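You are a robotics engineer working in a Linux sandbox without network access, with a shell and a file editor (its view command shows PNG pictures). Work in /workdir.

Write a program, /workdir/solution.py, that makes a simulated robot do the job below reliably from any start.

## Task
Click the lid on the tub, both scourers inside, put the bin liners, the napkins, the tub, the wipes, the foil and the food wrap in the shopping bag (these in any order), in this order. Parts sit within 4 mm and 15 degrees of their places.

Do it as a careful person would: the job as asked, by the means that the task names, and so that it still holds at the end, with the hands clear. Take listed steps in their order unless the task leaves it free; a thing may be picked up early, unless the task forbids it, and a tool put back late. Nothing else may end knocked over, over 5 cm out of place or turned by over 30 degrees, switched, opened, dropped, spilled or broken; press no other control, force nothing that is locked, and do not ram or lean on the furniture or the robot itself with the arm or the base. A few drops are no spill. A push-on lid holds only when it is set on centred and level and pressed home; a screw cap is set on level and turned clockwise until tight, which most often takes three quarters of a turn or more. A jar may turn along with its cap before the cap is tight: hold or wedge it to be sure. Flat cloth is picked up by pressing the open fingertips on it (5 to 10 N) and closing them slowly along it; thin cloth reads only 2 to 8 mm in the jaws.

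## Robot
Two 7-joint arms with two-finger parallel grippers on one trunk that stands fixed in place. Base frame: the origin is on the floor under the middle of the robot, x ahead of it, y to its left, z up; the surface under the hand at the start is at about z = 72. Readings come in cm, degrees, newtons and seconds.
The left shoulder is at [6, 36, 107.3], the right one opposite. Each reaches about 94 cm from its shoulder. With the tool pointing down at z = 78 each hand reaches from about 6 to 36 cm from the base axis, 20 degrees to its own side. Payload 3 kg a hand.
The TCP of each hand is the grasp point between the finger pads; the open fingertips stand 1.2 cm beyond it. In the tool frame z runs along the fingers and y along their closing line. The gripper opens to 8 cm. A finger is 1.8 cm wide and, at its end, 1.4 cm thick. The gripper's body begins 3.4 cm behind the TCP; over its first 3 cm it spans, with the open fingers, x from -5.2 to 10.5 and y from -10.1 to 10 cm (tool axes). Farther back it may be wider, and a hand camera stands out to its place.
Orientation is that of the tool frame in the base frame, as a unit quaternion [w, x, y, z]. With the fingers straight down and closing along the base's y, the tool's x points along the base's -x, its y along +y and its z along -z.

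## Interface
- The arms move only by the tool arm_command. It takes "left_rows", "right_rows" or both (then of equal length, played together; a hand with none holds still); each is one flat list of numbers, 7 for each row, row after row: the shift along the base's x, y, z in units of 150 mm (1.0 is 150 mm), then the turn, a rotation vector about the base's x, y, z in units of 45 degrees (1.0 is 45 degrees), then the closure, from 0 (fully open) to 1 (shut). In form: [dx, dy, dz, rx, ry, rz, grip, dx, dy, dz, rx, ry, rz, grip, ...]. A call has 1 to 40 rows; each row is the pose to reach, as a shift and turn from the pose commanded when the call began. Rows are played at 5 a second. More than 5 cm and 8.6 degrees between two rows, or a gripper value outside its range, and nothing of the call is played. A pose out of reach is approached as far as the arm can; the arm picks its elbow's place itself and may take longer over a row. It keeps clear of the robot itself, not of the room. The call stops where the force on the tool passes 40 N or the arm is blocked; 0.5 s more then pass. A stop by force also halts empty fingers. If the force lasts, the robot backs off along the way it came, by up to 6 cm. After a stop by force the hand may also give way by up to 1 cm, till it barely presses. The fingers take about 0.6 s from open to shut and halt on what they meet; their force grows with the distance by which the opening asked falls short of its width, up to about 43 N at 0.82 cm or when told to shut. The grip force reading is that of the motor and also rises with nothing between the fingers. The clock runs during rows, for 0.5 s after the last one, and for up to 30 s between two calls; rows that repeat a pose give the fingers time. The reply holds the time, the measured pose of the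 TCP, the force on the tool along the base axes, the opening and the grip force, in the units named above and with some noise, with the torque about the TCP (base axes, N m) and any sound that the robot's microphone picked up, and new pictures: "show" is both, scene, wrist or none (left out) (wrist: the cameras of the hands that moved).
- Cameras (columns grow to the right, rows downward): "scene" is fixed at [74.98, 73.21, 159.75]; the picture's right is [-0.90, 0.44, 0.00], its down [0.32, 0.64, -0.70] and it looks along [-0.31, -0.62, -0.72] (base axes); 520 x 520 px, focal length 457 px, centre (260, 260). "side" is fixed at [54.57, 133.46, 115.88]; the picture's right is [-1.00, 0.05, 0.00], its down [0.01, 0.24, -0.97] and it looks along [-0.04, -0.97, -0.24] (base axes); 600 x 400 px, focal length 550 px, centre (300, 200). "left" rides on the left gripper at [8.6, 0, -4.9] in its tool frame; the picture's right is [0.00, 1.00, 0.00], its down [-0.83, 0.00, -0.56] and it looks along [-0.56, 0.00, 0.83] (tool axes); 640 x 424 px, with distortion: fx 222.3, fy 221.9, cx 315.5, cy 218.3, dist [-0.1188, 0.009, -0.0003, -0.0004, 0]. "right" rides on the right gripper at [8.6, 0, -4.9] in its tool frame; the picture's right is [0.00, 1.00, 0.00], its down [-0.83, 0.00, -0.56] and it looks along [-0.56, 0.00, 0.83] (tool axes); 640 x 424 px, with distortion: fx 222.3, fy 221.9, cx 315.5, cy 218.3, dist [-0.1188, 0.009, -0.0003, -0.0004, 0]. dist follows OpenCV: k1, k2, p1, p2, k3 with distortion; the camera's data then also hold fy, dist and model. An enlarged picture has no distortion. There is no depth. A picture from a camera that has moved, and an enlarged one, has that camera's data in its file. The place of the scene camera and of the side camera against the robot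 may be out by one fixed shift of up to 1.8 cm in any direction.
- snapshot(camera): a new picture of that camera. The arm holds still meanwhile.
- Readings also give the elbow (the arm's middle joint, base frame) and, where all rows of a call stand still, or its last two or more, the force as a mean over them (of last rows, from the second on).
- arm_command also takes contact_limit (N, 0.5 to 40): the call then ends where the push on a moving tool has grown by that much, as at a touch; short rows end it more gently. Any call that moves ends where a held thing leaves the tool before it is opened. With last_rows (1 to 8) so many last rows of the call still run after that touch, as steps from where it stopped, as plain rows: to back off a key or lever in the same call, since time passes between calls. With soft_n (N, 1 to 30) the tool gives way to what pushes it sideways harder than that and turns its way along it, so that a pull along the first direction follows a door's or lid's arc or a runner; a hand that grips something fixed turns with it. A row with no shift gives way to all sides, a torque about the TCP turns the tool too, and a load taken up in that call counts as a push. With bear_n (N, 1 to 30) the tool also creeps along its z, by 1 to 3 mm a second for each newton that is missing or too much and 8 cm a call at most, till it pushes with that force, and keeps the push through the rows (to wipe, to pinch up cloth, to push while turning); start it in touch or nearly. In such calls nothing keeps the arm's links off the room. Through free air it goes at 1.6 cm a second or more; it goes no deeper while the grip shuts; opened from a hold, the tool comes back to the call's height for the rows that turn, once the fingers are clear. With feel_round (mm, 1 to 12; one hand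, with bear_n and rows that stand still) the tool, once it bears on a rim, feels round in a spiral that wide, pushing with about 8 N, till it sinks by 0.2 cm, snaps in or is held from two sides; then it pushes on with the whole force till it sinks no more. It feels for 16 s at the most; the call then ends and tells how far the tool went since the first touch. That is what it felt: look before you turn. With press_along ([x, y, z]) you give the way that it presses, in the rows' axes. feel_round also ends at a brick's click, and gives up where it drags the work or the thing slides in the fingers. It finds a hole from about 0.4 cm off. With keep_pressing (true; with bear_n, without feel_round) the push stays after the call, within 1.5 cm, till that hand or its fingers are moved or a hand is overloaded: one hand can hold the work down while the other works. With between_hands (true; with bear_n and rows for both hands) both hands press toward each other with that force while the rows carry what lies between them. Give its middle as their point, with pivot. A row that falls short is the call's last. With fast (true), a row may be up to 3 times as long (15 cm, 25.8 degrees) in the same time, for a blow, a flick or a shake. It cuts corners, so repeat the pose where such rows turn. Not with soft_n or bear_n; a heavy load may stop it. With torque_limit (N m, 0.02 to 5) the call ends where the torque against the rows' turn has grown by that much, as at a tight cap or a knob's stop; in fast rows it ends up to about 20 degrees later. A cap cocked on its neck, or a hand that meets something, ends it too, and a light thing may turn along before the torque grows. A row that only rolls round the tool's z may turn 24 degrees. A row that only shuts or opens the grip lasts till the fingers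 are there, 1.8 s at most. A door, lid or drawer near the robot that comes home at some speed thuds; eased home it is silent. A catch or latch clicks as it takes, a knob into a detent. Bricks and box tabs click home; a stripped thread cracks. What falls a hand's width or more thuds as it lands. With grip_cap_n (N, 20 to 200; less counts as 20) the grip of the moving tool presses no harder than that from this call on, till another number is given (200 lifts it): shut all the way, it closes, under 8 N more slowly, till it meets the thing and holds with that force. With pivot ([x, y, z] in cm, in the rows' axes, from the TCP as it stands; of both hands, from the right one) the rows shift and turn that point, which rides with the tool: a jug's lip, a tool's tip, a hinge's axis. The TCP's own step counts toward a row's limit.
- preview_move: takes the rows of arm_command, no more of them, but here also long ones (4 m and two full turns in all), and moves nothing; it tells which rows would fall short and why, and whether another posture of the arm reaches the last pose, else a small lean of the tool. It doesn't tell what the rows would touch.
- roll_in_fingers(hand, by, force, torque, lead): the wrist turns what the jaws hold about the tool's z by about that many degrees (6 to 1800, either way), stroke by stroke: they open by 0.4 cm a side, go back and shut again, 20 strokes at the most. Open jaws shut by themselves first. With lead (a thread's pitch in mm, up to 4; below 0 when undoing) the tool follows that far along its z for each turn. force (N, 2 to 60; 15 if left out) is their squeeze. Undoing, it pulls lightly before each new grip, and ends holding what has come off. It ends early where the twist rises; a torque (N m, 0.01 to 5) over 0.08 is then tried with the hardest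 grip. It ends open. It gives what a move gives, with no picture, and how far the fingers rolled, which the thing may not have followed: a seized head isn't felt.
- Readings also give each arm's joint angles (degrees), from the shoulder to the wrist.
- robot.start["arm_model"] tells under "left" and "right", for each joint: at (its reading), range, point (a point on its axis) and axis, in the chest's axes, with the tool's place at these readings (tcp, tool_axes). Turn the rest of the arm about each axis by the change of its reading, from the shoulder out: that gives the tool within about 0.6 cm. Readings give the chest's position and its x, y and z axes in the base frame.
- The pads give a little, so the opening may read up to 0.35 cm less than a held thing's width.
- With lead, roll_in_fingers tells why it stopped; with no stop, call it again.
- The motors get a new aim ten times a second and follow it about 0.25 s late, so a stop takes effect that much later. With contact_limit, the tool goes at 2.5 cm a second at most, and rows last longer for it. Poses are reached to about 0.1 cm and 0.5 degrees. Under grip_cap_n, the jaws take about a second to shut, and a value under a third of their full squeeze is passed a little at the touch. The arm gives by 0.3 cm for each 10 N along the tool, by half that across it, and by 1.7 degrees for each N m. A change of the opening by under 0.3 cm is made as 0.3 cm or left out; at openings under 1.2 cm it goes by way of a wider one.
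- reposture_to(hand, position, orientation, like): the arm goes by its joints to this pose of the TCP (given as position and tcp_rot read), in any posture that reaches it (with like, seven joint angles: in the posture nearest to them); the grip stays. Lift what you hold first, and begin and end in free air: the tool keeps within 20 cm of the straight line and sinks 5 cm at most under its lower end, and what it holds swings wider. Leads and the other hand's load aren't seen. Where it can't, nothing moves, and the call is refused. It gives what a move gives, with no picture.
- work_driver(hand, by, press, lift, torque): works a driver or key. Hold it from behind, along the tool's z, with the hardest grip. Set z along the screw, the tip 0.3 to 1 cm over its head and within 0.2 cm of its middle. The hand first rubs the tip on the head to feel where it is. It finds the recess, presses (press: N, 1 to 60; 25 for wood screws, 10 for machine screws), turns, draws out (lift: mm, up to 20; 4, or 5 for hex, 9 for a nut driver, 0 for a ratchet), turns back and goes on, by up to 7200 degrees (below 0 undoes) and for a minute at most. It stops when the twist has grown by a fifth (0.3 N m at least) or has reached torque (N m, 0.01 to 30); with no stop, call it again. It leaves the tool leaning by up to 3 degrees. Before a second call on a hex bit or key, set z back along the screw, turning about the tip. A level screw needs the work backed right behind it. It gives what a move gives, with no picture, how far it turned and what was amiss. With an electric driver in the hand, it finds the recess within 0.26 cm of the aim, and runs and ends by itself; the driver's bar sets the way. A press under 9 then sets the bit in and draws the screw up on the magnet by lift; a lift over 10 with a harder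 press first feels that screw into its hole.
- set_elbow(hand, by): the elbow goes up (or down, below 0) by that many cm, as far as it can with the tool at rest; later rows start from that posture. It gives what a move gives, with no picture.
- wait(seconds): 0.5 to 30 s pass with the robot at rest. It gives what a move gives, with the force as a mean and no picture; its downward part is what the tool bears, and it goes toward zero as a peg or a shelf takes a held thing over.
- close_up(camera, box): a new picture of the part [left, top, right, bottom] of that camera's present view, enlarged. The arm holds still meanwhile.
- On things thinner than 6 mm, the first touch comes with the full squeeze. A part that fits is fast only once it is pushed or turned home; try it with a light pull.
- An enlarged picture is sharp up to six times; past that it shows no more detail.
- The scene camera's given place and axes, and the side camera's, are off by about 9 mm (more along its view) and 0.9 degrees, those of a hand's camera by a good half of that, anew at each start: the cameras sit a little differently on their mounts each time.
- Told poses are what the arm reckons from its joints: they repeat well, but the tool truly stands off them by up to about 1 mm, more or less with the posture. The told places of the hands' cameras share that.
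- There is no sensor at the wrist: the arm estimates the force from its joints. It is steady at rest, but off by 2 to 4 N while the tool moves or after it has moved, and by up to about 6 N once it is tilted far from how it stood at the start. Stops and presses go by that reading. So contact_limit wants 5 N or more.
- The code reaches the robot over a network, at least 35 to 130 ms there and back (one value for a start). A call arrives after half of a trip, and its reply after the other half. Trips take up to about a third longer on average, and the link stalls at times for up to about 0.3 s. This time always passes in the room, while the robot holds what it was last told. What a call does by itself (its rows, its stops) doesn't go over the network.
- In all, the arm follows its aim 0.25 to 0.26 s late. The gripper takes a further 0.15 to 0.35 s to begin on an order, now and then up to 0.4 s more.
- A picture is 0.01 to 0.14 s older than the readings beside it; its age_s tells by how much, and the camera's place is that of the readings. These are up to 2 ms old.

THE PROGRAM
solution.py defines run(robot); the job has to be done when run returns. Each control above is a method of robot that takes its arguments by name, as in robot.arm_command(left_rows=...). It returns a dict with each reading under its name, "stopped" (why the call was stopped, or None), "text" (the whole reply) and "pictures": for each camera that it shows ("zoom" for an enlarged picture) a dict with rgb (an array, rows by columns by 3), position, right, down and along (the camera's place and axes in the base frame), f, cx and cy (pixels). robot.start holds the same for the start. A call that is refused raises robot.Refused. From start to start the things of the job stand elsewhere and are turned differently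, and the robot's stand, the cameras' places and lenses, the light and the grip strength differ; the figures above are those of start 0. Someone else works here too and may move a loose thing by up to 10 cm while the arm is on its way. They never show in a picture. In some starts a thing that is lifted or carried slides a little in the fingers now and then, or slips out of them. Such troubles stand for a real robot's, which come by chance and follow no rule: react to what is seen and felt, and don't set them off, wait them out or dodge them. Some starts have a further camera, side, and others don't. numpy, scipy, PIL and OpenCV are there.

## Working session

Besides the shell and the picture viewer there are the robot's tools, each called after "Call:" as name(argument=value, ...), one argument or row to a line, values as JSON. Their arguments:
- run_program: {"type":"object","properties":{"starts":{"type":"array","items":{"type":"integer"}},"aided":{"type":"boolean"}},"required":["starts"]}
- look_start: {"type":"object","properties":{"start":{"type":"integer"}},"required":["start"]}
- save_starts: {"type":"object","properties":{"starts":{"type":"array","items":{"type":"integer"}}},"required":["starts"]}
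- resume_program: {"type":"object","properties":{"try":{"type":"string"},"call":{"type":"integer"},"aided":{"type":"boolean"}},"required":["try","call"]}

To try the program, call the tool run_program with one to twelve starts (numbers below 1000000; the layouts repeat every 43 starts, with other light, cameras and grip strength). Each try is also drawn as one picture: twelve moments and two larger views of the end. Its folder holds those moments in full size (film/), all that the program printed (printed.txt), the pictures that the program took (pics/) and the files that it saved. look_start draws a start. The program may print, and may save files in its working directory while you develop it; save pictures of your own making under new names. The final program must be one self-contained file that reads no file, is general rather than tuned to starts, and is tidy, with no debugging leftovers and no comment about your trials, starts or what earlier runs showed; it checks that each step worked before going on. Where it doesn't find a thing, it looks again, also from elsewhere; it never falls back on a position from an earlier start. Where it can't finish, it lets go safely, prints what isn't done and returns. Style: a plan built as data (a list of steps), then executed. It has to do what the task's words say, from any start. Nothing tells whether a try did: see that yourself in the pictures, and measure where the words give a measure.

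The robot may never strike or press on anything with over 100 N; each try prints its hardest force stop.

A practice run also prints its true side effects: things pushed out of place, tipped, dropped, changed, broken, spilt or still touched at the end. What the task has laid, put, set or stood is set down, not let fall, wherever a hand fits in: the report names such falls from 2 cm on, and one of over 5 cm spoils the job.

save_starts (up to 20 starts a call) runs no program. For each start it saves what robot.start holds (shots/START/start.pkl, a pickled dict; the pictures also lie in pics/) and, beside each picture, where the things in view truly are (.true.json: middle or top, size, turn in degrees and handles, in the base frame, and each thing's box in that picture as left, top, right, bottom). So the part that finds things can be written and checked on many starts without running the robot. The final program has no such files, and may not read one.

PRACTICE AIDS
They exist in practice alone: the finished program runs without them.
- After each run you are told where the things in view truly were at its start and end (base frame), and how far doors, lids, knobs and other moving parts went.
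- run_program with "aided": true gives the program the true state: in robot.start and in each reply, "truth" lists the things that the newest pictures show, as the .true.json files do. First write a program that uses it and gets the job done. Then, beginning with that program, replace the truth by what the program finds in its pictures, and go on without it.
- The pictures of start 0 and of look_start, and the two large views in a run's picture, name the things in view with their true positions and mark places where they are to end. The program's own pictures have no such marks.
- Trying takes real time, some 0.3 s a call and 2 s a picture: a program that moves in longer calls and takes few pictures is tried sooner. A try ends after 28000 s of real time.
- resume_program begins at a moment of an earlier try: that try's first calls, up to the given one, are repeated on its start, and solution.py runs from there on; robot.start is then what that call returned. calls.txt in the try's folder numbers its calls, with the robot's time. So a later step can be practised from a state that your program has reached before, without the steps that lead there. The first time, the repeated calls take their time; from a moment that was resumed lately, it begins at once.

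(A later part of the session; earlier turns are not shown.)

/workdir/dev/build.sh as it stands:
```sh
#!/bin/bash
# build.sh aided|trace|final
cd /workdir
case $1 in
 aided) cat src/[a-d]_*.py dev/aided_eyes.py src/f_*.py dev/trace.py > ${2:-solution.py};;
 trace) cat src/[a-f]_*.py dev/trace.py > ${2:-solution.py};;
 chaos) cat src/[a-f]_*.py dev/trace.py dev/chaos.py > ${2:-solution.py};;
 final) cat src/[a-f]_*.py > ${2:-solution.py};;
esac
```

```bash
cd /workdir && cat src/f_job.py
```

```text
# --------------------------------------------------------------------------- the job

TRIES = 5
LID_LEAD = 0.35


@dataclass(frozen=True)
class Load:
    """The thing in the working hand."""
    name: str
    solid: Solid
    grip: Grip


class Job:
    def __init__(self, robot):
        self.robot = robot
        self.world = World()
        self.arms = Arms(robot)
        self.planner = Planner(self.world, self.arms)
        self.eyes = Eyes(robot, self.world, self.arms)
        self.load = None
        self.round = 0      # how often the present step has been tried before

    # ---- getting about and finding things

    def approach(self, choose):
        """Go to the way that choose(last choice) gives, looking and choosing anew until it holds."""
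        arms, way = self.arms, None
        for _ in range(8):
            last, way = way, choose(way)
            if way is None:
                return None
            hand, here = way.hand, arms.pose[way.hand]
            looked, in_bag = last and last.hand == hand, way.goal and way.goal.in_bag
            if looked and not in_bag and here.is_near(last.hover, 1.0, 5) and way.end.is_near(last.end, 1.0, 5):
                way = replace(way, high=last.high, hover=last.hover)
            lookout = way.high if in_bag else way.hover
            if looked and here.is_near(lookout, 2.0, 10):
                arms.go(hand, lookout)
                arms.way = way
                return way
            if looked and here.is_near(way.high, 6.0, 20):
                arms.go(hand, way.high, lookout)
                arms.way = way
            elif (hand == arms.working and arms.way and lookout is way.hover
                  and self.planner.is_clear(hand, here, way.hover, self.load)):
                arms.go(hand, way.hover)
                arms.way = way
            else:
                arms.travel(hand, way.high)
                if not self.load:
                    arms.open(hand, MAX_OPENING)
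            self.eyes.observe(hand, self.load)
        raise Setback('the place keeps changing')

    def look_round(self, targets, height, is_enough, slant=0.45):
        """Look down at one point after another, each time from a new side, till it is enough."""
        cameras = []
        for target in targets:
            if is_enough():
                break
            self.arms.leave()
            view = self.planner.viewpoint(target, height, slant, cameras)
            if view:
                self.arms.travel(*view)
                cameras.append(self.eyes.observe(view[0]))
        return is_enough()

    def find(self, name):
        """Where the thing lies; one that has been lost is looked for, first where it was."""
        def is_found():
            return world.knows(name) or name not in world.unbagged()

        world = self.world
        if not world.knows(name) and not self.load:
            targets = [world.table.outer([x, y, 0]) for y, x in product((32, -32, 48, -48, 0), (-14, 14))]
            if name in world.loose:
                last = world.loose[name].centre * [1, 1, 0] + TABLE_Z * UP
                targets = [last] * 3 + sorted(targets, key=lambda target: np.linalg.norm(target - last))
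                if world.bag.distance(last) < 3:
                    self.look_into_bag(is_found)
            height, slant = ((38, 0.45), (30, 0.15), (45, 0.6))[self.round % 3]
            self.look_round(targets, height, is_found, slant)
        if world.knows(name):
            return world.loose[name]
        if name in SLOTS and world.is_lost(name) and world.bag.distance(world.loose[name].centre) < -1:
            world.pack(name, world.rested_in_bag(replace(world.loose.pop(name), doubt=UNCHECKED), 1.0)[0])
            raise Setback(f'no sign of the {name}, lost over the bag, on the table: counted as in the bag')
        raise Setback(f'no sign of the {name} on the table')

    def inspect(self, name):
        """Place the thing exactly, from close by; on a later try afresh and at another slant."""
        loose, solid = self.world.loose, self.find(name)
        if self.round:
            loose[name] = replace(solid, doubt=UNCHECKED)
        self.look_round([solid.centre] * 2, 30, lambda: name not in loose or loose[name].doubt < 0.3,
                        slant=0.15 * (1 + self.round % 3))
        return self.find(name)

    def look_into_bag(self, is_enough):
        return self.look_round([self.world.bag.centre] * 3, 45, is_enough, slant=0.15)

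    # ---- taking and setting down

    def take(self, name, goals, limit=np.inf):
        """Take the thing in a grip that also serves one of the goals(); False if there is none."""
        def choose(last):
            self.find(name)
            return self.planner.transfer(name, goals(), limit, last)

        way = self.approach(choose)
        if way is None:
            return False
        if not self.descend(way, name):
            raise Setback(f'the hand met something over the {name}', name)
        if not self.arms.clasp(way.hand, KINDS[name]):
            raise Setback(f'the fingers missed the {name}', name)
        self.world.drooping = None
        solid = self.world.loose.pop(name)
        self.load = Load(name, solid, way.grip.carrying(solid))
        self.arms.play(way.hand, [way.end.raised(0.7), way.end.towards(way.near, 0.55), way.near])
        self.check_load()
        self.arms.go(way.hand, way.hover, step=2.0)
        return True

    def descend(self, way, name):
        """Lower the open fingers round the thing, after a last look; returns whether nothing was in the way."""
        self.arms.open(way.hand, way.opening)
        self.arms.go(way.hand, way.near, step=2.5)
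        if self.round == 0 and self.eyes.has_moved(way.hand, name):
            raise Setback(f'the place of the {name} has changed', name)
        return self.arms.feel(way.hand, way.end) < 0.35

    def check_load(self):
        if not self.arms.holds(self.arms.working):
            raise Setback(f'the {self.load.name} slipped out')
        if self.load.name == 'closed tub' and not self.is_latched():
            raise Setback('the lid came off')

    def bring(self, goals):
        """Carry the load to just over one of the goals(); returns the way, or None."""
        hand = self.arms.working

        def choose(_):
            self.check_load()
            return self.planner.placement(self.load.name, hand, self.load.grip, goals())

        way = self.approach(choose)
        if way:
            self.arms.go(hand, way.hover, way.near, way.end.shifted(1.5 * UP), step=2.5)
            self.check_load()
        return way

    def lower(self, way, below):
        """Lower the load till it touches or is that far below its place."""
        short = self.arms.feel(way.hand, way.end.shifted(-below * UP), step=0.25)
        if short > below + 0.7 and not self.arms.reply['stopped']:
            raise Setback(f'the arm does not reach down with the {self.load.name}')

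    def let_go(self, way):
        """Open and draw back. The thin lid can stay hooked on a finger; it is then stripped off on its support."""
        arms, hand, name = self.arms, way.hand, self.load.name
        arms.open(hand, way.opening)
        self.load = None
        for _ in range(TRIES):
            arms.go(hand, way.near, step=1.5)
            arms.go(hand, way.hover, step=2.5)
            if name not in ('lid', 'closed tub') or not self.eyes.sees_lid_in_hand(hand):
                return
            arms.go(hand, way.near, step=2.5)
            arms.feel(hand, way.end.shifted(-3.0 * UP), step=0.25)
        raise Setback(f'the {name} clings to a finger')

    def set_down(self, goals):
        """Set the load down at one of the goals(); False if the hand can reach none."""
        name = self.load.name
        way = self.bring(goals)
        if way is None:
            return False
        self.lower(way, -0.1 if KINDS[name].tilt else 0.6 if way.goal.in_bag else 0.1)
        there = replace(way.goal.solid, doubt=UNCHECKED)
        if way.goal.in_bag:
            self.world.pack(name, there)
        else:
            self.world.loose[name] = there
        self.let_go(way)
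        if way.goal.in_bag:
            self.arms.leave()
        self.eyes.observe(way.hand)
        return True

    def put_aside(self):
        load = self.load
        here = load.grip.held(load.solid, self.arms.pose[self.arms.working])
        spots = self.planner.free_spots(load.name, here, tuple(SHOULDERS))
        if not self.set_down(lambda: spots) and not self.set_down(lambda: [Goal(load.solid)]):
            raise Setback(f'there is no free place for the {load.name}')

    def make_handy(self, name, hands):
        """Move the thing to where one of the hands has free access: carry it, or else push or roll it."""
        spots = self.planner.free_spots(name, self.inspect(name), hands)
        plan = None if self.take(name, lambda: spots, limit=12.0) else self.planner.shove(name)
        if plan is None:
            if not self.load and not self.take(name, lambda: spots):
                raise Setback(f'no hand can get at the {name}', name)
            if not self.set_down(lambda: spots):
                self.put_aside()
            return
        way, stroke, gain = plan
        self.arms.travel(way.hand, way.high)
        self.arms.open(way.hand, way.opening)
        self.arms.way = way
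        self.arms.go(way.hand, way.hover, way.near, step=2.5)
        if self.arms.feel(way.hand, way.end) < 0.8:
            self.arms.feel(way.hand, way.end.shifted(stroke), step=0.5, force=15)
            self.world.loose[name] = replace(self.world.loose[name].shifted(gain), doubt=UNCHECKED)
            self.arms.go(way.hand, self.arms.pose[way.hand].shifted(6 * UP - 0.5 * unit(stroke)), step=2.0)
            self.arms.way = None
        self.arms.leave()
        self.eyes.observe(way.hand)

    def fetch(self, name, goals):
        """Get the thing into a hand that can take it to one of the goals()."""
        for _ in range(4):
            if self.take(name, goals, limit=7.0):
                return
            grip = Grip(0.0, self.find(name).size[2] / 2 - KINDS[name].depth, 0.0)
            able = [hand for hand in SHOULDERS
                    if next(self.planner.ways_to_put(name, hand, grip, goals()), None)] or list(SHOULDERS)
            if any(self.planner.is_handy(name, self.find(name), hand) for hand in able):
                break
            self.make_handy(name, able)
        if not self.take(name, goals):
            raise Setback(f'no hand can take the {name} to its place', name)

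    def bring_to_tub(self, name, goals):
        """Get the tub into the open, and the thing to just over one of the goals() on it."""
        for _ in range(4):
            tub = self.find('tub')
            if not any(self.planner.is_handy('tub', tub, hand) for hand in SHOULDERS):
                self.make_handy('tub', tuple(SHOULDERS))
        self.fetch(name, goals)
        way = self.bring(goals)
        if way is None:
            raise Setback('the tub is out of reach')
        return way

    # ---- the steps of the plan

    def survey(self):
        world = self.world
        for hand in SHOULDERS:
            self.eyes.observe(hand, picture=None if self.arms.working else self.robot.start['pictures'][hand])
        if not self.look_round([vec(50, y, TABLE_Z) for y in (0, 25, -25)], 50, lambda: world.table):
            raise Setback('no sign of the table')
        targets = [world.table.outer([x, y, 0]) for x, y in product((-9, 9), (0, 20, -20, 40, -40))]
        if not self.look_round(targets, 45, lambda: world.bag, slant=0.15):
            raise Setback('no sign of the bag')
        self.look_into_bag(lambda: world.bag.doubt < 0.5)
        for side in (-1, 1):
            self.look_round([world.table.outer([0, 33 * side, 0])], 45, lambda: False)

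    def is_bag_found(self):
        return self.world.bag

    def find_things(self):
        for name in self.world.unbagged():
            self.find(name)

    def are_things_found(self):
        return all(name in self.world.loose for name in self.world.unbagged())

    def seat_scourer(self, _):
        def pockets():
            self.find('tub')
            return [Goal(world.pocket(end).shifted(0.5 * UP), beside=('tub',))
                    for end in (1, -1) if end not in world.seated.values()]

        world = self.world
        name = next(name for name in SCOURERS if name not in world.seated)
        way = self.bring_to_tub(name, pockets)
        self.lower(way, 0.0)
        world.lose(name, way.goal.solid)
        self.let_go(way)
        self.eyes.observe(way.hand)
        self.look_round([way.goal.solid.centre] * 3, 26, lambda: name in world.seated or world.loose[name].doubt < 0.25)

    def are_seated(self, number):
        return len(self.world.seated) >= number

    def set_lid_on(self):
        """Lay the lid on the tub, a little off along it so that a known end sinks over the neck."""
        def seat():
            tub = self.find('tub')
            if not self.are_seated(len(SCOURERS)):
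                raise Setback('a scourer is not in its pocket')
            return [Goal(KINDS['lid'].at(*tub.outer([LID_LEAD, 0, 0])[:2], tub.yaw, tub.top), beside=('tub',))]

        way = self.bring_to_tub('lid', seat)
        self.arms.sounds.clear()
        self.lower(way, -0.08)
        self.world.cover()
        self.let_go(way)
        self.eyes.observe(way.hand)

    def is_covered(self):
        return self.world.covered

    def over_tub(self, depth):
        """Bring a hand upright over the covered tub; returns its way down to that depth."""
        way = self.approach(lambda _: self.planner.first_followable(
            self.planner.ways_straight_down('closed tub', self.find('closed tub'), SHOULDERS, depth)))
        if way is None:
            raise Setback('the tub is out of reach')
        return way

    def click_lid(self):
        """Work the loose lid home from either end; one that lies askew or will not go is taken off again."""
        for direction in (-1, 1):
            way = self.over_tub(2.3)
            if not self.descend(way, 'closed tub'):
                self.arms.go(way.hand, way.near, way.hover, step=2.5)
                break
            self.slide_lid(way, direction)
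            self.press_lid(way)
            if self.is_latched():
                self.eyes.observe(way.hand)
                return
        way = self.over_tub(0.5)
        if not self.descend(way, 'closed tub') or not self.arms.clasp(way.hand, KINDS['lid']):
            raise Setback('the fingers missed the loose lid', 'closed tub')
        self.hold_bare_lid()
        self.arms.go(way.hand, way.near, way.hover, step=2.0)
        raise Setback('the lid does not click')

    def slide_lid(self, way, direction):
        """Centre the lid on the tub between the jaws, then slide it till it drags the tub along."""
        arms, hand, kind, tub = self.arms, way.hand, KINDS['closed tub'], self.world.loose['closed tub']
        arms.clasp(hand, kind)
        arms.open(hand, 6.3)
        upper = way.end.shifted(1.6 * UP)
        arms.go(hand, upper, step=1.0)
        arms.clasp(hand, kind)
        slide = direction * 0.9 * heading(tub.yaw)
        arms.go(hand, upper.shifted(slide + 0.05 * UP), step=0.25)
        arms.open(hand, 6.6)
        self.world.loose['closed tub'] = replace(tub.shifted(slide), doubt=UNCHECKED)

    def press_lid(self, way):
        arms, hand, tub = self.arms, way.hand, self.world.loose['closed tub']
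        top = replace(way.end, at=tub.outer([0, 0, tub.size[2] / 2 + FINGERTIP]))
        arms.go(hand, top.shifted(1.5 * UP), step=1.5)
        arms.open(hand, 3.0)
        arms.go(hand, top.shifted(0.6 * UP), step=0.5)
        for force in (24, 36):
            if not self.is_latched():
                arms.feel(hand, top.shifted(-1.5 * UP), step=0.12, force=force)
                arms.go(hand, top.shifted(0.9 * UP), step=0.5)
        arms.go(hand, way.hover, step=2.5)
        arms.open(hand, MAX_OPENING)

    def hold_bare_lid(self):
        """Note that the hand has the lid without the tub."""
        self.world.uncover()
        lid = self.world.loose.pop('lid')
        self.load = Load('lid', lid, Grip(0.0, lid.size[2] / 2 - KINDS['lid'].depth, 0.0))

    def is_latched(self):
        return self.world.covered and self.arms.sounds[-1:] == ['snap']

    def look_at_handles(self):
        self.world.drooping = None
        self.look_into_bag(lambda: self.world.drooping is not None)

    def fold_handle_out(self):
        world, arms = self.world, self.arms
        world.bag = replace(world.bag, doubt=UNCHECKED)
        self.look_at_handles()
        if not world.drooping:
            return
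        plan = self.planner.handle_arc(world.drooping[0])
        if plan is None:
            raise Setback('no hand reaches the handle')
        hand, (above, pinch, *arc, clear) = plan
        arms.travel(hand, above)
        arms.open(hand, 5.6)
        arms.go(hand, pinch, step=2.5)
        arms.shut(hand)
        arms.play(hand, [pose for a, b in zip([pinch] + arc, arc) for pose in between(a, b, 2.0, 7.0)])
        arms.open(hand, MAX_OPENING)
        arms.go(hand, clear, step=2.5)
        world.bag = replace(world.bag, doubt=UNCHECKED)
        self.look_at_handles()

    def is_opening_free(self):
        return self.world.drooping == [] or not self.world.loose

    def put_in_bag(self, name):
        """Set the thing down in its place; one that has fallen into the bag is taken up again for that."""
        def places():
            return self.planner.bag_goals(name, leeway=self.round)

        if not self.world.is_in_bag(self.find(name)):
            self.fetch(name, places)
        elif self.round == TRIES - 1 or not self.take(name, places):
            self.world.pack(name, self.world.loose.pop(name))
            print(f'Fallen into the bag, where no hand gets at it: the {name}')
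            return
        if not self.set_down(places):
            raise Setback(f'there is no way into the bag for the {name} in this grip')
        self.look_at_handles()
        if not self.look_into_bag(lambda: self.world.packed[name].doubt < UNCHECKED):
            print(f'Set down in the bag, but not to be made out there: the {name}')

    def is_bagged(self, name):
        return name in self.world.packed

    # ---- carrying the plan out

    def lose_load(self):
        load, self.load = self.load, None
        self.world.lose(load.name, load.grip.held(load.solid, self.arms.pose[self.arms.working]))

    def recover(self):
        """After a setback: hold nothing, stand clear and see what has happened."""
        arms, hand, load = self.arms, self.arms.working, self.load
        if hand is None:
            return
        if load and (not arms.holds(hand) or load.name == 'closed tub' and not self.is_latched()):
            self.lose_load()
            if arms.holds(hand):
                self.hold_bare_lid()
        if self.load:
            self.put_aside()
        arms.open(hand, max(arms.width(hand), arms.way.opening) if arms.way else MAX_OPENING)
        arms.leave()
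        arms.open(hand, MAX_OPENING)
        self.eyes.observe(hand)

    def withdraw(self):
        """Park the working hand; anything still in it is first lowered onto what lies beneath."""
        arms, hand = self.arms, self.arms.working
        if hand is None:
            return
        if self.load:
            arms.feel(hand, arms.pose[hand].level_with(TABLE_Z + FINGERTIP), step=0.5)
            arms.open(hand, MAX_OPENING)
            self.lose_load()
            arms.way = None
        arms.leave()
        arms.go(hand, PARKED[hand])

    def attempt(self, action, *arguments):
        """Whether the action ran through. Any fault counts as a setback, so that a load is still set down."""
        try:
            action(self, *arguments)
            return True
        except Exception as setback:
            print(f'Setback: {setback}')
            suspect = getattr(setback, 'suspect', None)
            if suspect in self.world.loose:
                self.world.lose(suspect, self.world.loose[suspect])
            return False

    def carry_out(self, plan):
        """Work on the first step that is not done till none is left; returns those not done."""
        def undone():
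            return [step for step in plan if not step.is_done(self, *step.arguments)]

        tries = Counter()
        while True:
            step = next((step for step in undone() if step.vital or tries[step] < TRIES), None)
            if step is None or tries[step] == TRIES:
                return undone()
            self.round = tries[step]
            tries[step] += 1
            if not self.attempt(step.action, *step.arguments):
                if not any(self.attempt(Job.recover) for _ in range(TRIES)):
                    return undone()


@dataclass(frozen=True)
class Step:
    title: str
    action: object
    is_done: object
    arguments: tuple = ()
    vital: bool = True      # whether the later steps have to wait for it


PLAN = [
    Step('find the bag', Job.survey, Job.is_bag_found),
    Step('find the things', Job.find_things, Job.are_things_found, vital=False),
    Step('seat the first scourer', Job.seat_scourer, Job.are_seated, (1,)),
    Step('seat the second scourer', Job.seat_scourer, Job.are_seated, (2,)),
    Step('set the lid on the tub', Job.set_lid_on, Job.is_covered),
    Step('click the lid home', Job.click_lid, Job.is_latched),
    Step('fold the handles out of the way', Job.fold_handle_out, Job.is_opening_free, vital=False),
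    *(Step(f'bag the {name}', Job.put_in_bag, Job.is_bagged, (name,), vital=False) for name in SLOTS),
]


def run(robot):
    job = Job(robot)
    for _ in range(2):      # what was hemmed in or hidden may be free once other things are gone
        undone = job.carry_out(PLAN)
        if not job.attempt(Job.withdraw) or not undone:
            break
    print('Not done: ' + '; '.join(step.title for step in undone) if undone else 'Done.')
```

```bash
cd /workdir && cat dev/resume.py && cat dev/trace.py && cat dev/lg.sh
```

```text
# resume.py RUN_START CALL ['python code run before the plan, with job'] [until-step-title]: builds solution.py that goes on from that shot
import sys,os,pickle,numpy as np
d,k=sys.argv[1],int(sys.argv[2]); code=sys.argv[3] if len(sys.argv)>3 else 'pass'; until=sys.argv[4] if len(sys.argv)>4 else None
S=pickle.load(open(f"/workdir/runs/{d.replace('_','_start')}/shots.pkl",'rb')); s=[x for x in S if x['n']<=k][-1]
s={a:b for a,b in s.items() if a not in('truth','cam')}; s['mounts']={x['hand']:x['mount'] for x in S if 'mount' in x}
os.system('/workdir/dev/build.sh trace')
body='\n'.join('        '+l for l in code.split('\n'))
open('/workdir/solution.py','a').write(f'''
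_S = _pickle.loads({pickle.dumps(s)!r})
def _run(robot):
    job = Job(robot); w = job.world; s = _S; robot.job = job; robot.step = 'resume'
    w.table = Solid(**s['table']); w.bag = Solid(**s['bag']); w.loose = {{n: Solid(**x) for n, x in s['loose'].items()}}; w.seated = dict(s['seated']); w.covered = s['covered']
    for n, x in s['packed'].items(): w.pack(n, Solid(**x))
    if w.covered and 'lid' not in w.loose: job.arms.sounds = ['snap']
    w.drooping = [] if w.packed else None
    job.arms.working = hand = s['hand']; arms = job.arms
    for h, m in s['mounts'].items(): job.eyes.mountings[h] = [m] * 5
    arms.closure[hand] = 1 - arms.width(hand) / 8
    if s['load']:
        n = s['load'][0]; job.load = Load(n, KINDS[n].at(0, 0, 0), Grip(**s['load'][1]))
        arms.closure[hand] = 1.0 if KINDS[n].squeeze is None else 1 - (KINDS[n].size[1] - KINDS[n].squeeze) / 8
    def drop(x, y, yaw=None, z=98.0):
        p = arms.pose[hand]; arms.go(hand, p.level_with(98.0))
        arms.go(hand, replace(p, at=w.bag.outer([x, y, z - w.bag.centre[2]]), yaw=p.yaw if yaw is None else nearest_turn(yaw, p.yaw, 180)))
        arms.open(hand, 8.0); arms.go(hand, arms.pose[hand].level_with(99.0)); job.attempt(Job.recover)
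    if True:
{body}
    plan = PLAN if not {until!r} else PLAN[:1 + [x.title for x in PLAN].index({until!r})]
    undone = job.carry_out(plan)
    job.attempt(Job.withdraw)
    print('Not done: ' + '; '.join(step.title for step in undone) if undone else 'Done.')
''')
print('resume at',s['n'],s['step'],'load',s['load'])


# ---- development only: log of calls, pictures and beliefs
import pickle as _pickle, time as _time
class _Spy:
    def __init__(s, robot):
        s._r = robot; s.start = robot.start; s.Refused = robot.Refused; s.n = 0; s.shots = []; s.log = open('log.txt', 'w'); s.t = 0; s.job = None
    def __getattr__(s, name):
        f = getattr(s._r, name)
        def call(**k):
            s.n += 1
            try: r = f(**k)
            except s.Refused as e:
                s.say('REFUSED', name, e); raise
            s.t = r.get('time', s.t)
            if name == 'arm_command':
                h = 'left' if 'left_rows' in k else 'right'
                extra = [x[:160] for x in r['text'].split('\n') if not x.startswith(('left_', 'right_', 'time', 'chest', 'truth', 'stops so', 'left joints', 'right joints')) and 'joints allow' not in x]
                s.say(h[0], len(k[h + '_rows']) // 7, r[h + '_position'], 'F', r[h + '_contact_force'], 'w', r[h + '_grip_width'], 'ff', r[h + '_finger_force'], 'q', [round(x) for x in r[h + '_joint angles']], {a: b for a, b in k.items() if 'rows' not in a and 'cap' not in a} or '', *extra)
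            elif name == 'reposture_to':
                s.say('REPOSTURE', k['hand'], r[k['hand'] + '_joint angles'], r['stopped'])
            elif name == 'preview_move':
                if 'fall short' in r['text']: s.say('preview', r['text'][:300].replace('\n', ' | '))
            elif name in ('snapshot', 'close_up'):
                j = s.job; h = k['camera']
                s.shots.append(dict(n=s.n, t=s.t, hand=h, truth=r.get('truth'), step=s.step, pose=dict(vars(j.arms.pose[h])), width=j.arms.width(h),
                    load=j.load and (j.load.name, dict(vars(j.load.grip))), seated=dict(j.world.seated), packed={n: dict(vars(j.world.from_bag(x))) for n, x in j.world.packed.items()},
                    loose={n: dict(vars(x)) for n, x in j.world.loose.items()}, bag=j.world.bag and dict(vars(j.world.bag)), cam={a: b for a, b in list(r['pictures'].values())[0].items() if a != 'rgb'}))
            return r
        return call
    def say(s, *a):
        print(f'#{s.n} t={s.t}', *a, file=s.log, flush=True)
_run, _attempt, _print, _observe = run, Job.attempt, print, Eyes.observe
def _attempt2(self, action, *arguments):
    spy = self.arms.robot; spy.job = self; spy.step = action.__name__ + ' ' + str(list(arguments)); spy.say('=====', spy.step)
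    return _attempt(self, action, *arguments)
Job.attempt = _attempt2
def _observe2(self, hand, load=None, picture=None):
    w = self.world; state = lambda: {**w.loose, **{'@' + n: x for n, x in w.packed.items()}, 'bag': w.bag, 'table': w.table}
    before = state(); dr = w.drooping; t = _time.process_time(); r = _observe(self, hand, load, picture); spy = self.robot; out = []
    truth = (spy.shots[-1]['truth'] if not picture else None) or []
    for n, x in state().items():
        if x is before.get(n) or (x and before.get(n) and np.linalg.norm(x.centre - before[n].centre) < .05 and x.doubt == before[n].doubt): continue
        if n[0] == '@': x = w.from_bag(x)
        key = {'lid': 'tub lid', 'closed tub': 'tub', 'first scourer': 'steel scourer', 'second scourer': 'steel scourer', 'bag': 'shopping bag'}.get(n.strip('@'), n.strip('@'))
        e = min([np.linalg.norm((x.centre - q['centre'] + ([.7, 0, 0] if n == 'bag' else 0))[:2]) for q in truth if q['name'] == key], default=None)
        out.append(f"{n[:8]} " + ('LOST' if x.doubt == LOST else f"({x.centre[0]:.1f},{x.centre[1]:.1f},{x.yaw:.0f}) d{x.doubt:.2f}" + ('' if e is None else f" e{e:.2f}" + '!!' * bool(e > .5 + x.doubt))))
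    spy.say(f'seen {_time.process_time() - t:.1f}s', '; '.join(out), dict(w.seated) if not w.covered and w.seated else '', f'droop {w.drooping}' if w.drooping != dr else '')
    if not picture:
        spy.shots[-1].update(mount=np.median(self.mountings[hand] or [np.zeros(4)], axis=0), table=w.table and dict(vars(w.table)), covered=w.covered); _pickle.dump(spy.shots, open('shots.pkl', 'wb'))
    return r
Eyes.observe = _observe2
def _moved(self, hand, name):
    known = self.world.loose[name]; f = self.look(hand).track(name, known); s = self.robot.shots[-1]
    s.update(mount=np.median(self.mountings[hand] or [np.zeros(4)], axis=0), table=dict(vars(self.world.table)), covered=self.world.covered)
    d = np.linalg.norm(f.solid.centre - known.centre)
    self.robot.say('LASTLOOK', name, f'| merit {f.merit:.2f} seen {f.seen:.2f} doubt {f.solid.doubt:.2f} shift {d:.2f}')
    return f.merit < POOR_MATCH or f.is_sure and d > 0.9
Eyes.has_moved = _moved
def _wrap(cls, name, fmt):
    f = getattr(cls, name)
    def g(self, *a, **k):
        t = _time.process_time(); r = f(self, *a, **k); self.arms.robot.say(name, f'{_time.process_time() - t:.1f}s', fmt(a, r)); return r
    setattr(cls, name, g)
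def _p(p): return f'{p.at.round(1)} y{p.yaw:.0f} p{p.pitch:.0f} r{p.roll:.0f}'
def _w(w): return w and f'{w.hand} c{w.cost:.1f} {_p(w.end)} o{w.opening:.1f} {w.grip and round(w.grip.along, 2)} step{(w.hover.at - w.end.at)[:2].round(1)}'
_wrap(Planner, 'transfer', lambda a, r: f'{a[0]} {_w(r)}')
_wrap(Planner, 'placement', lambda a, r: f'{a[0]} {_w(r)}')
_wrap(Planner, 'shove', lambda a, r: f'{a[0]} {r and _w(r[0])} {r and r[1].round(1)}')
_wrap(Planner, 'free_spots', lambda a, r: f'{a[0]} {a[2]} {len(r)}')
_wrap(Planner, 'handle_arc', lambda a, r: r and f'{r[0]} {_p(r[1][1])} {_p(r[1][-2])}')
_wrap(Planner, 'viewpoint', lambda a, r: r and f'{r[0]} {_p(r[1])}')
def run(robot):
    global print
    spy = _Spy(robot)
    def print(*a, **k):
        _print(*a, **k)
        if not k: spy.say('PRINT', *a)
    _run(spy)
    _print('end', spy.t)
#!/bin/bash
# lg.sh run_start [from-call] [to-call]: the log without plain moves
awk -v a=${2:-0} -v b=${3:-99999} '{n=substr($1,2)+0} n>=a && n<=b' /workdir/runs/${1/_/_start}/log.txt | if [ -z "$ALL" ]; then awk '!($3=="l"||$3=="r") || /stopped|heard/'; else cat; fi | cut -c1-${W:-230}
```

```bash
cd /workdir && export OMP_NUM_THREADS=1 && python3 dev/resume.py 108_1043 211 "arms.working='right'; arms.closure['right']=0.0; w.lose('foil', w.loose['foil']); job.eyes.observe('right')" "bag the foil"; sed -n 255,275p runs/107_start1043/calls.txt | cut -c1-200; sed -n 368,376p runs/107_start1043/calls.txt | cut -c1-200
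```

```text
resume at 211 put_in_bag ['bin liners'] load None
255 327.2 s arm_command
256 328.4 s arm_command
257 328.5 s snapshot
258 331.5 s arm_command
259 334.9 s arm_command
260 336.0 s arm_command
261 337.4 s arm_command
262 339.7 s arm_command
263 341.1 s arm_command
264 341.2 s snapshot
265 342.1 s preview_move
266 345.8 s arm_command
267 345.9 s snapshot
268 346.5 s preview_move
269 346.5 s preview_move
270 349.5 s arm_command
271 349.6 s snapshot
272 350.3 s preview_move
273 350.4 s preview_move
274 352.9 s arm_command
275 352.9 s snapshot
368 450.2 s arm_command
369 450.2 s snapshot
370 450.9 s preview_move
371 451.8 s arm_command
372 452.6 s arm_command
373 454.6 s reposture_to
374 456.3 s arm_command
375 456.3 s snapshot
376 457.8 s preview_move
```

Call:
resume_program(
  try="107_start1043",
  call=264,
  aided=true,
)

```text
start 1043: the program ran to its end; ended at 383 s after 36 calls; force stops 0; side effects: none; picture: runs/117_start1043/film.png
truly, at the start (base frame, cm): tub middle [35.8, 16.4, 73.0], turned -168.0 degrees; steel scourer middle [38.3, 34.2, 73.7], turned -141.0 degrees; steel scourer middle [34.5, 25.0, 73.7], turned -17.0 degrees; tub lid middle [61.0, 26.4, 73.4], turned -79.0 degrees; bin liners middle [52.0, 7.9, 74.6], turned 161.0 degrees; shopping bag middle [42.4, -14.0, 79.2]; napkins middle [58.1, -28.5, 74.1], turned -96.0 degrees; wipes middle [70.3, -48.7, 73.6], turned 159.0 degrees; foil middle [31.5, -57.0, 74.1], turned 85.0 degrees; food wrap middle [40.3, -43.2, 74.1], turned 169.0 degrees
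truly, at the end (base frame, cm): tub middle [34.9, 16.4, 73.0], turned -169.0 degrees; steel scourer middle [32.6, 16.0, 74.1], turned -132.0 degrees; steel scourer middle [37.3, 16.9, 74.1], turned -38.0 degrees; tub lid middle [34.9, 16.4, 74.9], turned 11.0 degrees; bin liners middle [36.8, -4.5, 74.6], turned 134.0 degrees; shopping bag middle [41.9, -14.2, 79.3]; napkins middle [58.1, -28.5, 74.1], turned -96.0 degrees; wipes middle [70.3, -48.7, 73.6], turned 159.0 degrees; foil middle [41.7, -13.2, 74.1], turned 42.0 degrees; food wrap middle [42.5, -21.7, 74.2], turned 129.0 degrees
Done.
end 382.7
```

```bash
cd /workdir && ALL=1 W=200 dev/lg.sh 117_1043 | head -70
```

```text
#1 t=0 seen 0.8s foil (31.2,-56.8,264) d0.24 e0.20  
#1 t=0 ===== put_in_bag ['foil']
#3 t=0 transfer 0.1s foil right c0.5 [ 31.2 -56.8  75.3] y84 p0 r0 o6.8 0.0 step[0. 0.]
#4 t=343.0 r 1 [31.26, -56.82, 98.01] F [-1.5, -1.4, -1.2] w 8.0 ff 0.1 q [28, -77, -66, 159, -63, 86, -75] 
#5 t=343.0 seen 0.6s   
#7 t=343.0 transfer 0.0s foil right c0.5 [ 31.2 -56.8  75.3] y84 p0 r0 o6.8 0.0 step[0. 0.]
#8 t=345.5 r 6 [31.25, -56.78, 82.56] F [-0.7, -1.3, -1.5] w 8.0 ff 0.0 q [35, -72, -97, 161, -91, 71, -70] 
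#9 t=345.5 seen 0.3s foil (31.3,-56.8,264) d0.17 e0.17  
#11 t=345.5 transfer 0.0s foil right c0.4 [ 31.3 -56.8  75.3] y84 p0 r0 o6.8 0.0 step[0. 0.]
#12 t=346.8 r 1 [31.25, -56.81, 82.43] F [-0.8, -1.0, 0.0] w 8.0 ff 0.1 q [35, -72, -98, 161, -91, 71, -70] 
#13 t=348.4 r 2 [31.26, -56.82, 82.44] F [0.0, -0.5, -0.7] w 6.79 ff 0.0 q [34, -72, -98, 161, -91, 71, -70] 
#14 t=349.6 r 3 [31.28, -56.84, 78.93] F [0.2, -1.4, -0.4] w 6.79 ff 0.1 q [38, -73, -105, 159, -98, 68, -68] 
#15 t=349.6 LASTLOOK foil | merit 0.85 seen 1.00 doubt 0.16 shift 0.04
#16 t=352.6 r 12 [31.27, -56.84, 75.29] F [-1.9, -1.1, 0.0] w 6.79 ff 0.0 q [42, -73, -112, 156, -104, 66, -66] {'contact_limit': 8}
#17 t=355.8 r 4 [31.27, -56.84, 75.3] F [-2.3, -1.2, 0.2] w 4.13 ff 20.9 q [42, -73, -112, 157, -104, 66, -66] 
#18 t=357.0 r 3 [31.24, -56.88, 78.89] F [0.1, -2.5, -1.7] w 4.13 ff 20.5 q [38, -72, -105, 159, -97, 68, -68] 
#19 t=358.1 r 3 [31.25, -56.71, 82.51] F [1.5, -2.9, -0.9] w 4.13 ff 20.2 q [35, -72, -97, 161, -91, 71, -70] 
#20 t=358.1 placement 0.0s foil right c0.4 [ 41.7 -13.2  75.6] y42 p0 r0 o4.9 0.0 step[0. 0.]
#21 t=359.9 r 6 [31.23, -56.83, 98.02] F [0.3, -1.6, -2.0] w 4.13 ff 20.5 q [28, -76, -66, 158, -63, 85, -75] 
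#22 t=363.5 r 11 [41.73, -13.22, 97.93] F [0.9, -0.8, -1.2] w 4.13 ff 20.5 q [90, -24, -58, 147, -28, 50, 11] 
#23 t=363.5 seen 0.5s   
#24 t=363.5 placement 0.0s foil right c0.2 [ 41.7 -13.2  75.6] y42 p0 r0 o4.9 0.0 step[0. 0.]
#25 t=365.6 r 1 [41.69, -13.14, 98.01] F [-0.3, -0.7, -2.3] w 4.13 ff 20.4 q [90, -25, -58, 147, -27, 50, 10] 
#26 t=368.6 r 12 [41.59, -13.2, 77.17] F [-1.1, 0.1, -2.6] w 4.13 ff 20.1 q [77, 26, -34, 146, 52, 18, -47] 
#27 t=371.3 r 10 [41.7, -13.15, 75.31] F [-0.3, -1.2, -1.0] w 4.13 ff 20.3 q [73, 29, -30, 144, 56, 17, -51] {'contact_limit': 8} stopped in row 10 (right hand): the force on the tool changed by as mu
#28 t=372.9 r 2 [41.71, -13.14, 75.31] F [0.7, -2.5, -2.0] w 4.91 ff 0.1 q [73, 30, -30, 144, 55, 18, -50] 
#29 t=374.8 r 6 [41.58, -13.21, 81.53] F [0.6, 0.3, -0.4] w 4.91 ff 0.2 q [85, 18, -45, 150, 38, 21, -37] 
#30 t=375.5 r 1 [41.72, -13.12, 82.68] F [0.6, 0.6, -0.6] w 4.91 ff 0.1 q [88, 16, -49, 150, 33, 23, -33] 
#31 t=377.4 r 6 [41.72, -13.25, 97.96] F [-0.4, -1.3, -0.9] w 4.91 ff 0.0 q [89, -24, -57, 148, -28, 49, 10] 
#32 t=377.4 seen 0.5s @food wr (42.5,-21.3,40) d0.23 e0.41; @bin lin (36.7,-4.5,43) d0.25 e0.16; @foil (41.7,-13.1,42) d0.24 e0.12  
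#33 t=377.4 viewpoint 0.0s right [ 43.3 -13.  112.1] y30 p0 r0
#34 t=379.6 r 5 [43.2, -13.02, 112.12] F [-0.2, -1.3, -1.4] w 4.91 ff 0.0 q [84, -31, -45, 132, -23, 72, 21] 
#35 t=379.6 seen 0.3s bag (41.8,-14.0,-0) d0.30 e0.65  droop []
#35 t=379.6 ===== withdraw []
#36 t=382.7 r 11 [32.04, -47.92, 134.02] F [0.1, -0.4, -0.1] w 4.91 ff 0.0 q [54, -61, -30, 113, -31, 121, 22] 
#36 t=382.7 PRINT Done.
```

Call:
resume_program(
  try="107_start1043",
  call=372,
  aided=true,
)

```text
start 1043: the program ran to its end; ended at 504 s after 42 calls; force stops 0; side effects: none; picture: runs/118_start1043/film.png
truly, at the start (base frame, cm): tub middle [35.8, 16.4, 73.0], turned -168.0 degrees; steel scourer middle [38.3, 34.2, 73.7], turned -141.0 degrees; steel scourer middle [34.5, 25.0, 73.7], turned -17.0 degrees; tub lid middle [61.0, 26.4, 73.4], turned -79.0 degrees; bin liners middle [52.0, 7.9, 74.6], turned 161.0 degrees; shopping bag middle [42.4, -14.0, 79.2]; napkins middle [58.1, -28.5, 74.1], turned -96.0 degrees; wipes middle [70.3, -48.7, 73.6], turned 159.0 degrees; foil middle [31.5, -57.0, 74.1], turned 85.0 degrees; food wrap middle [40.3, -43.2, 74.1], turned 169.0 degrees
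truly, at the end (base frame, cm): tub middle [34.9, 16.4, 73.0], turned -169.0 degrees; steel scourer middle [32.6, 16.0, 74.1], turned -132.0 degrees; steel scourer middle [37.3, 16.9, 74.1], turned -38.0 degrees; tub lid middle [34.9, 16.4, 74.9], turned 11.0 degrees; bin liners middle [36.8, -4.5, 74.6], turned 134.0 degrees; shopping bag middle [41.9, -14.2, 79.3]; napkins middle [58.1, -28.5, 74.1], turned -96.0 degrees; wipes middle [70.3, -48.7, 73.6], turned 159.0 degrees; foil middle [41.7, -13.3, 74.1], turned 42.0 degrees; food wrap middle [42.5, -21.7, 74.2], turned 129.0 degrees
Done.
end 504.1
```

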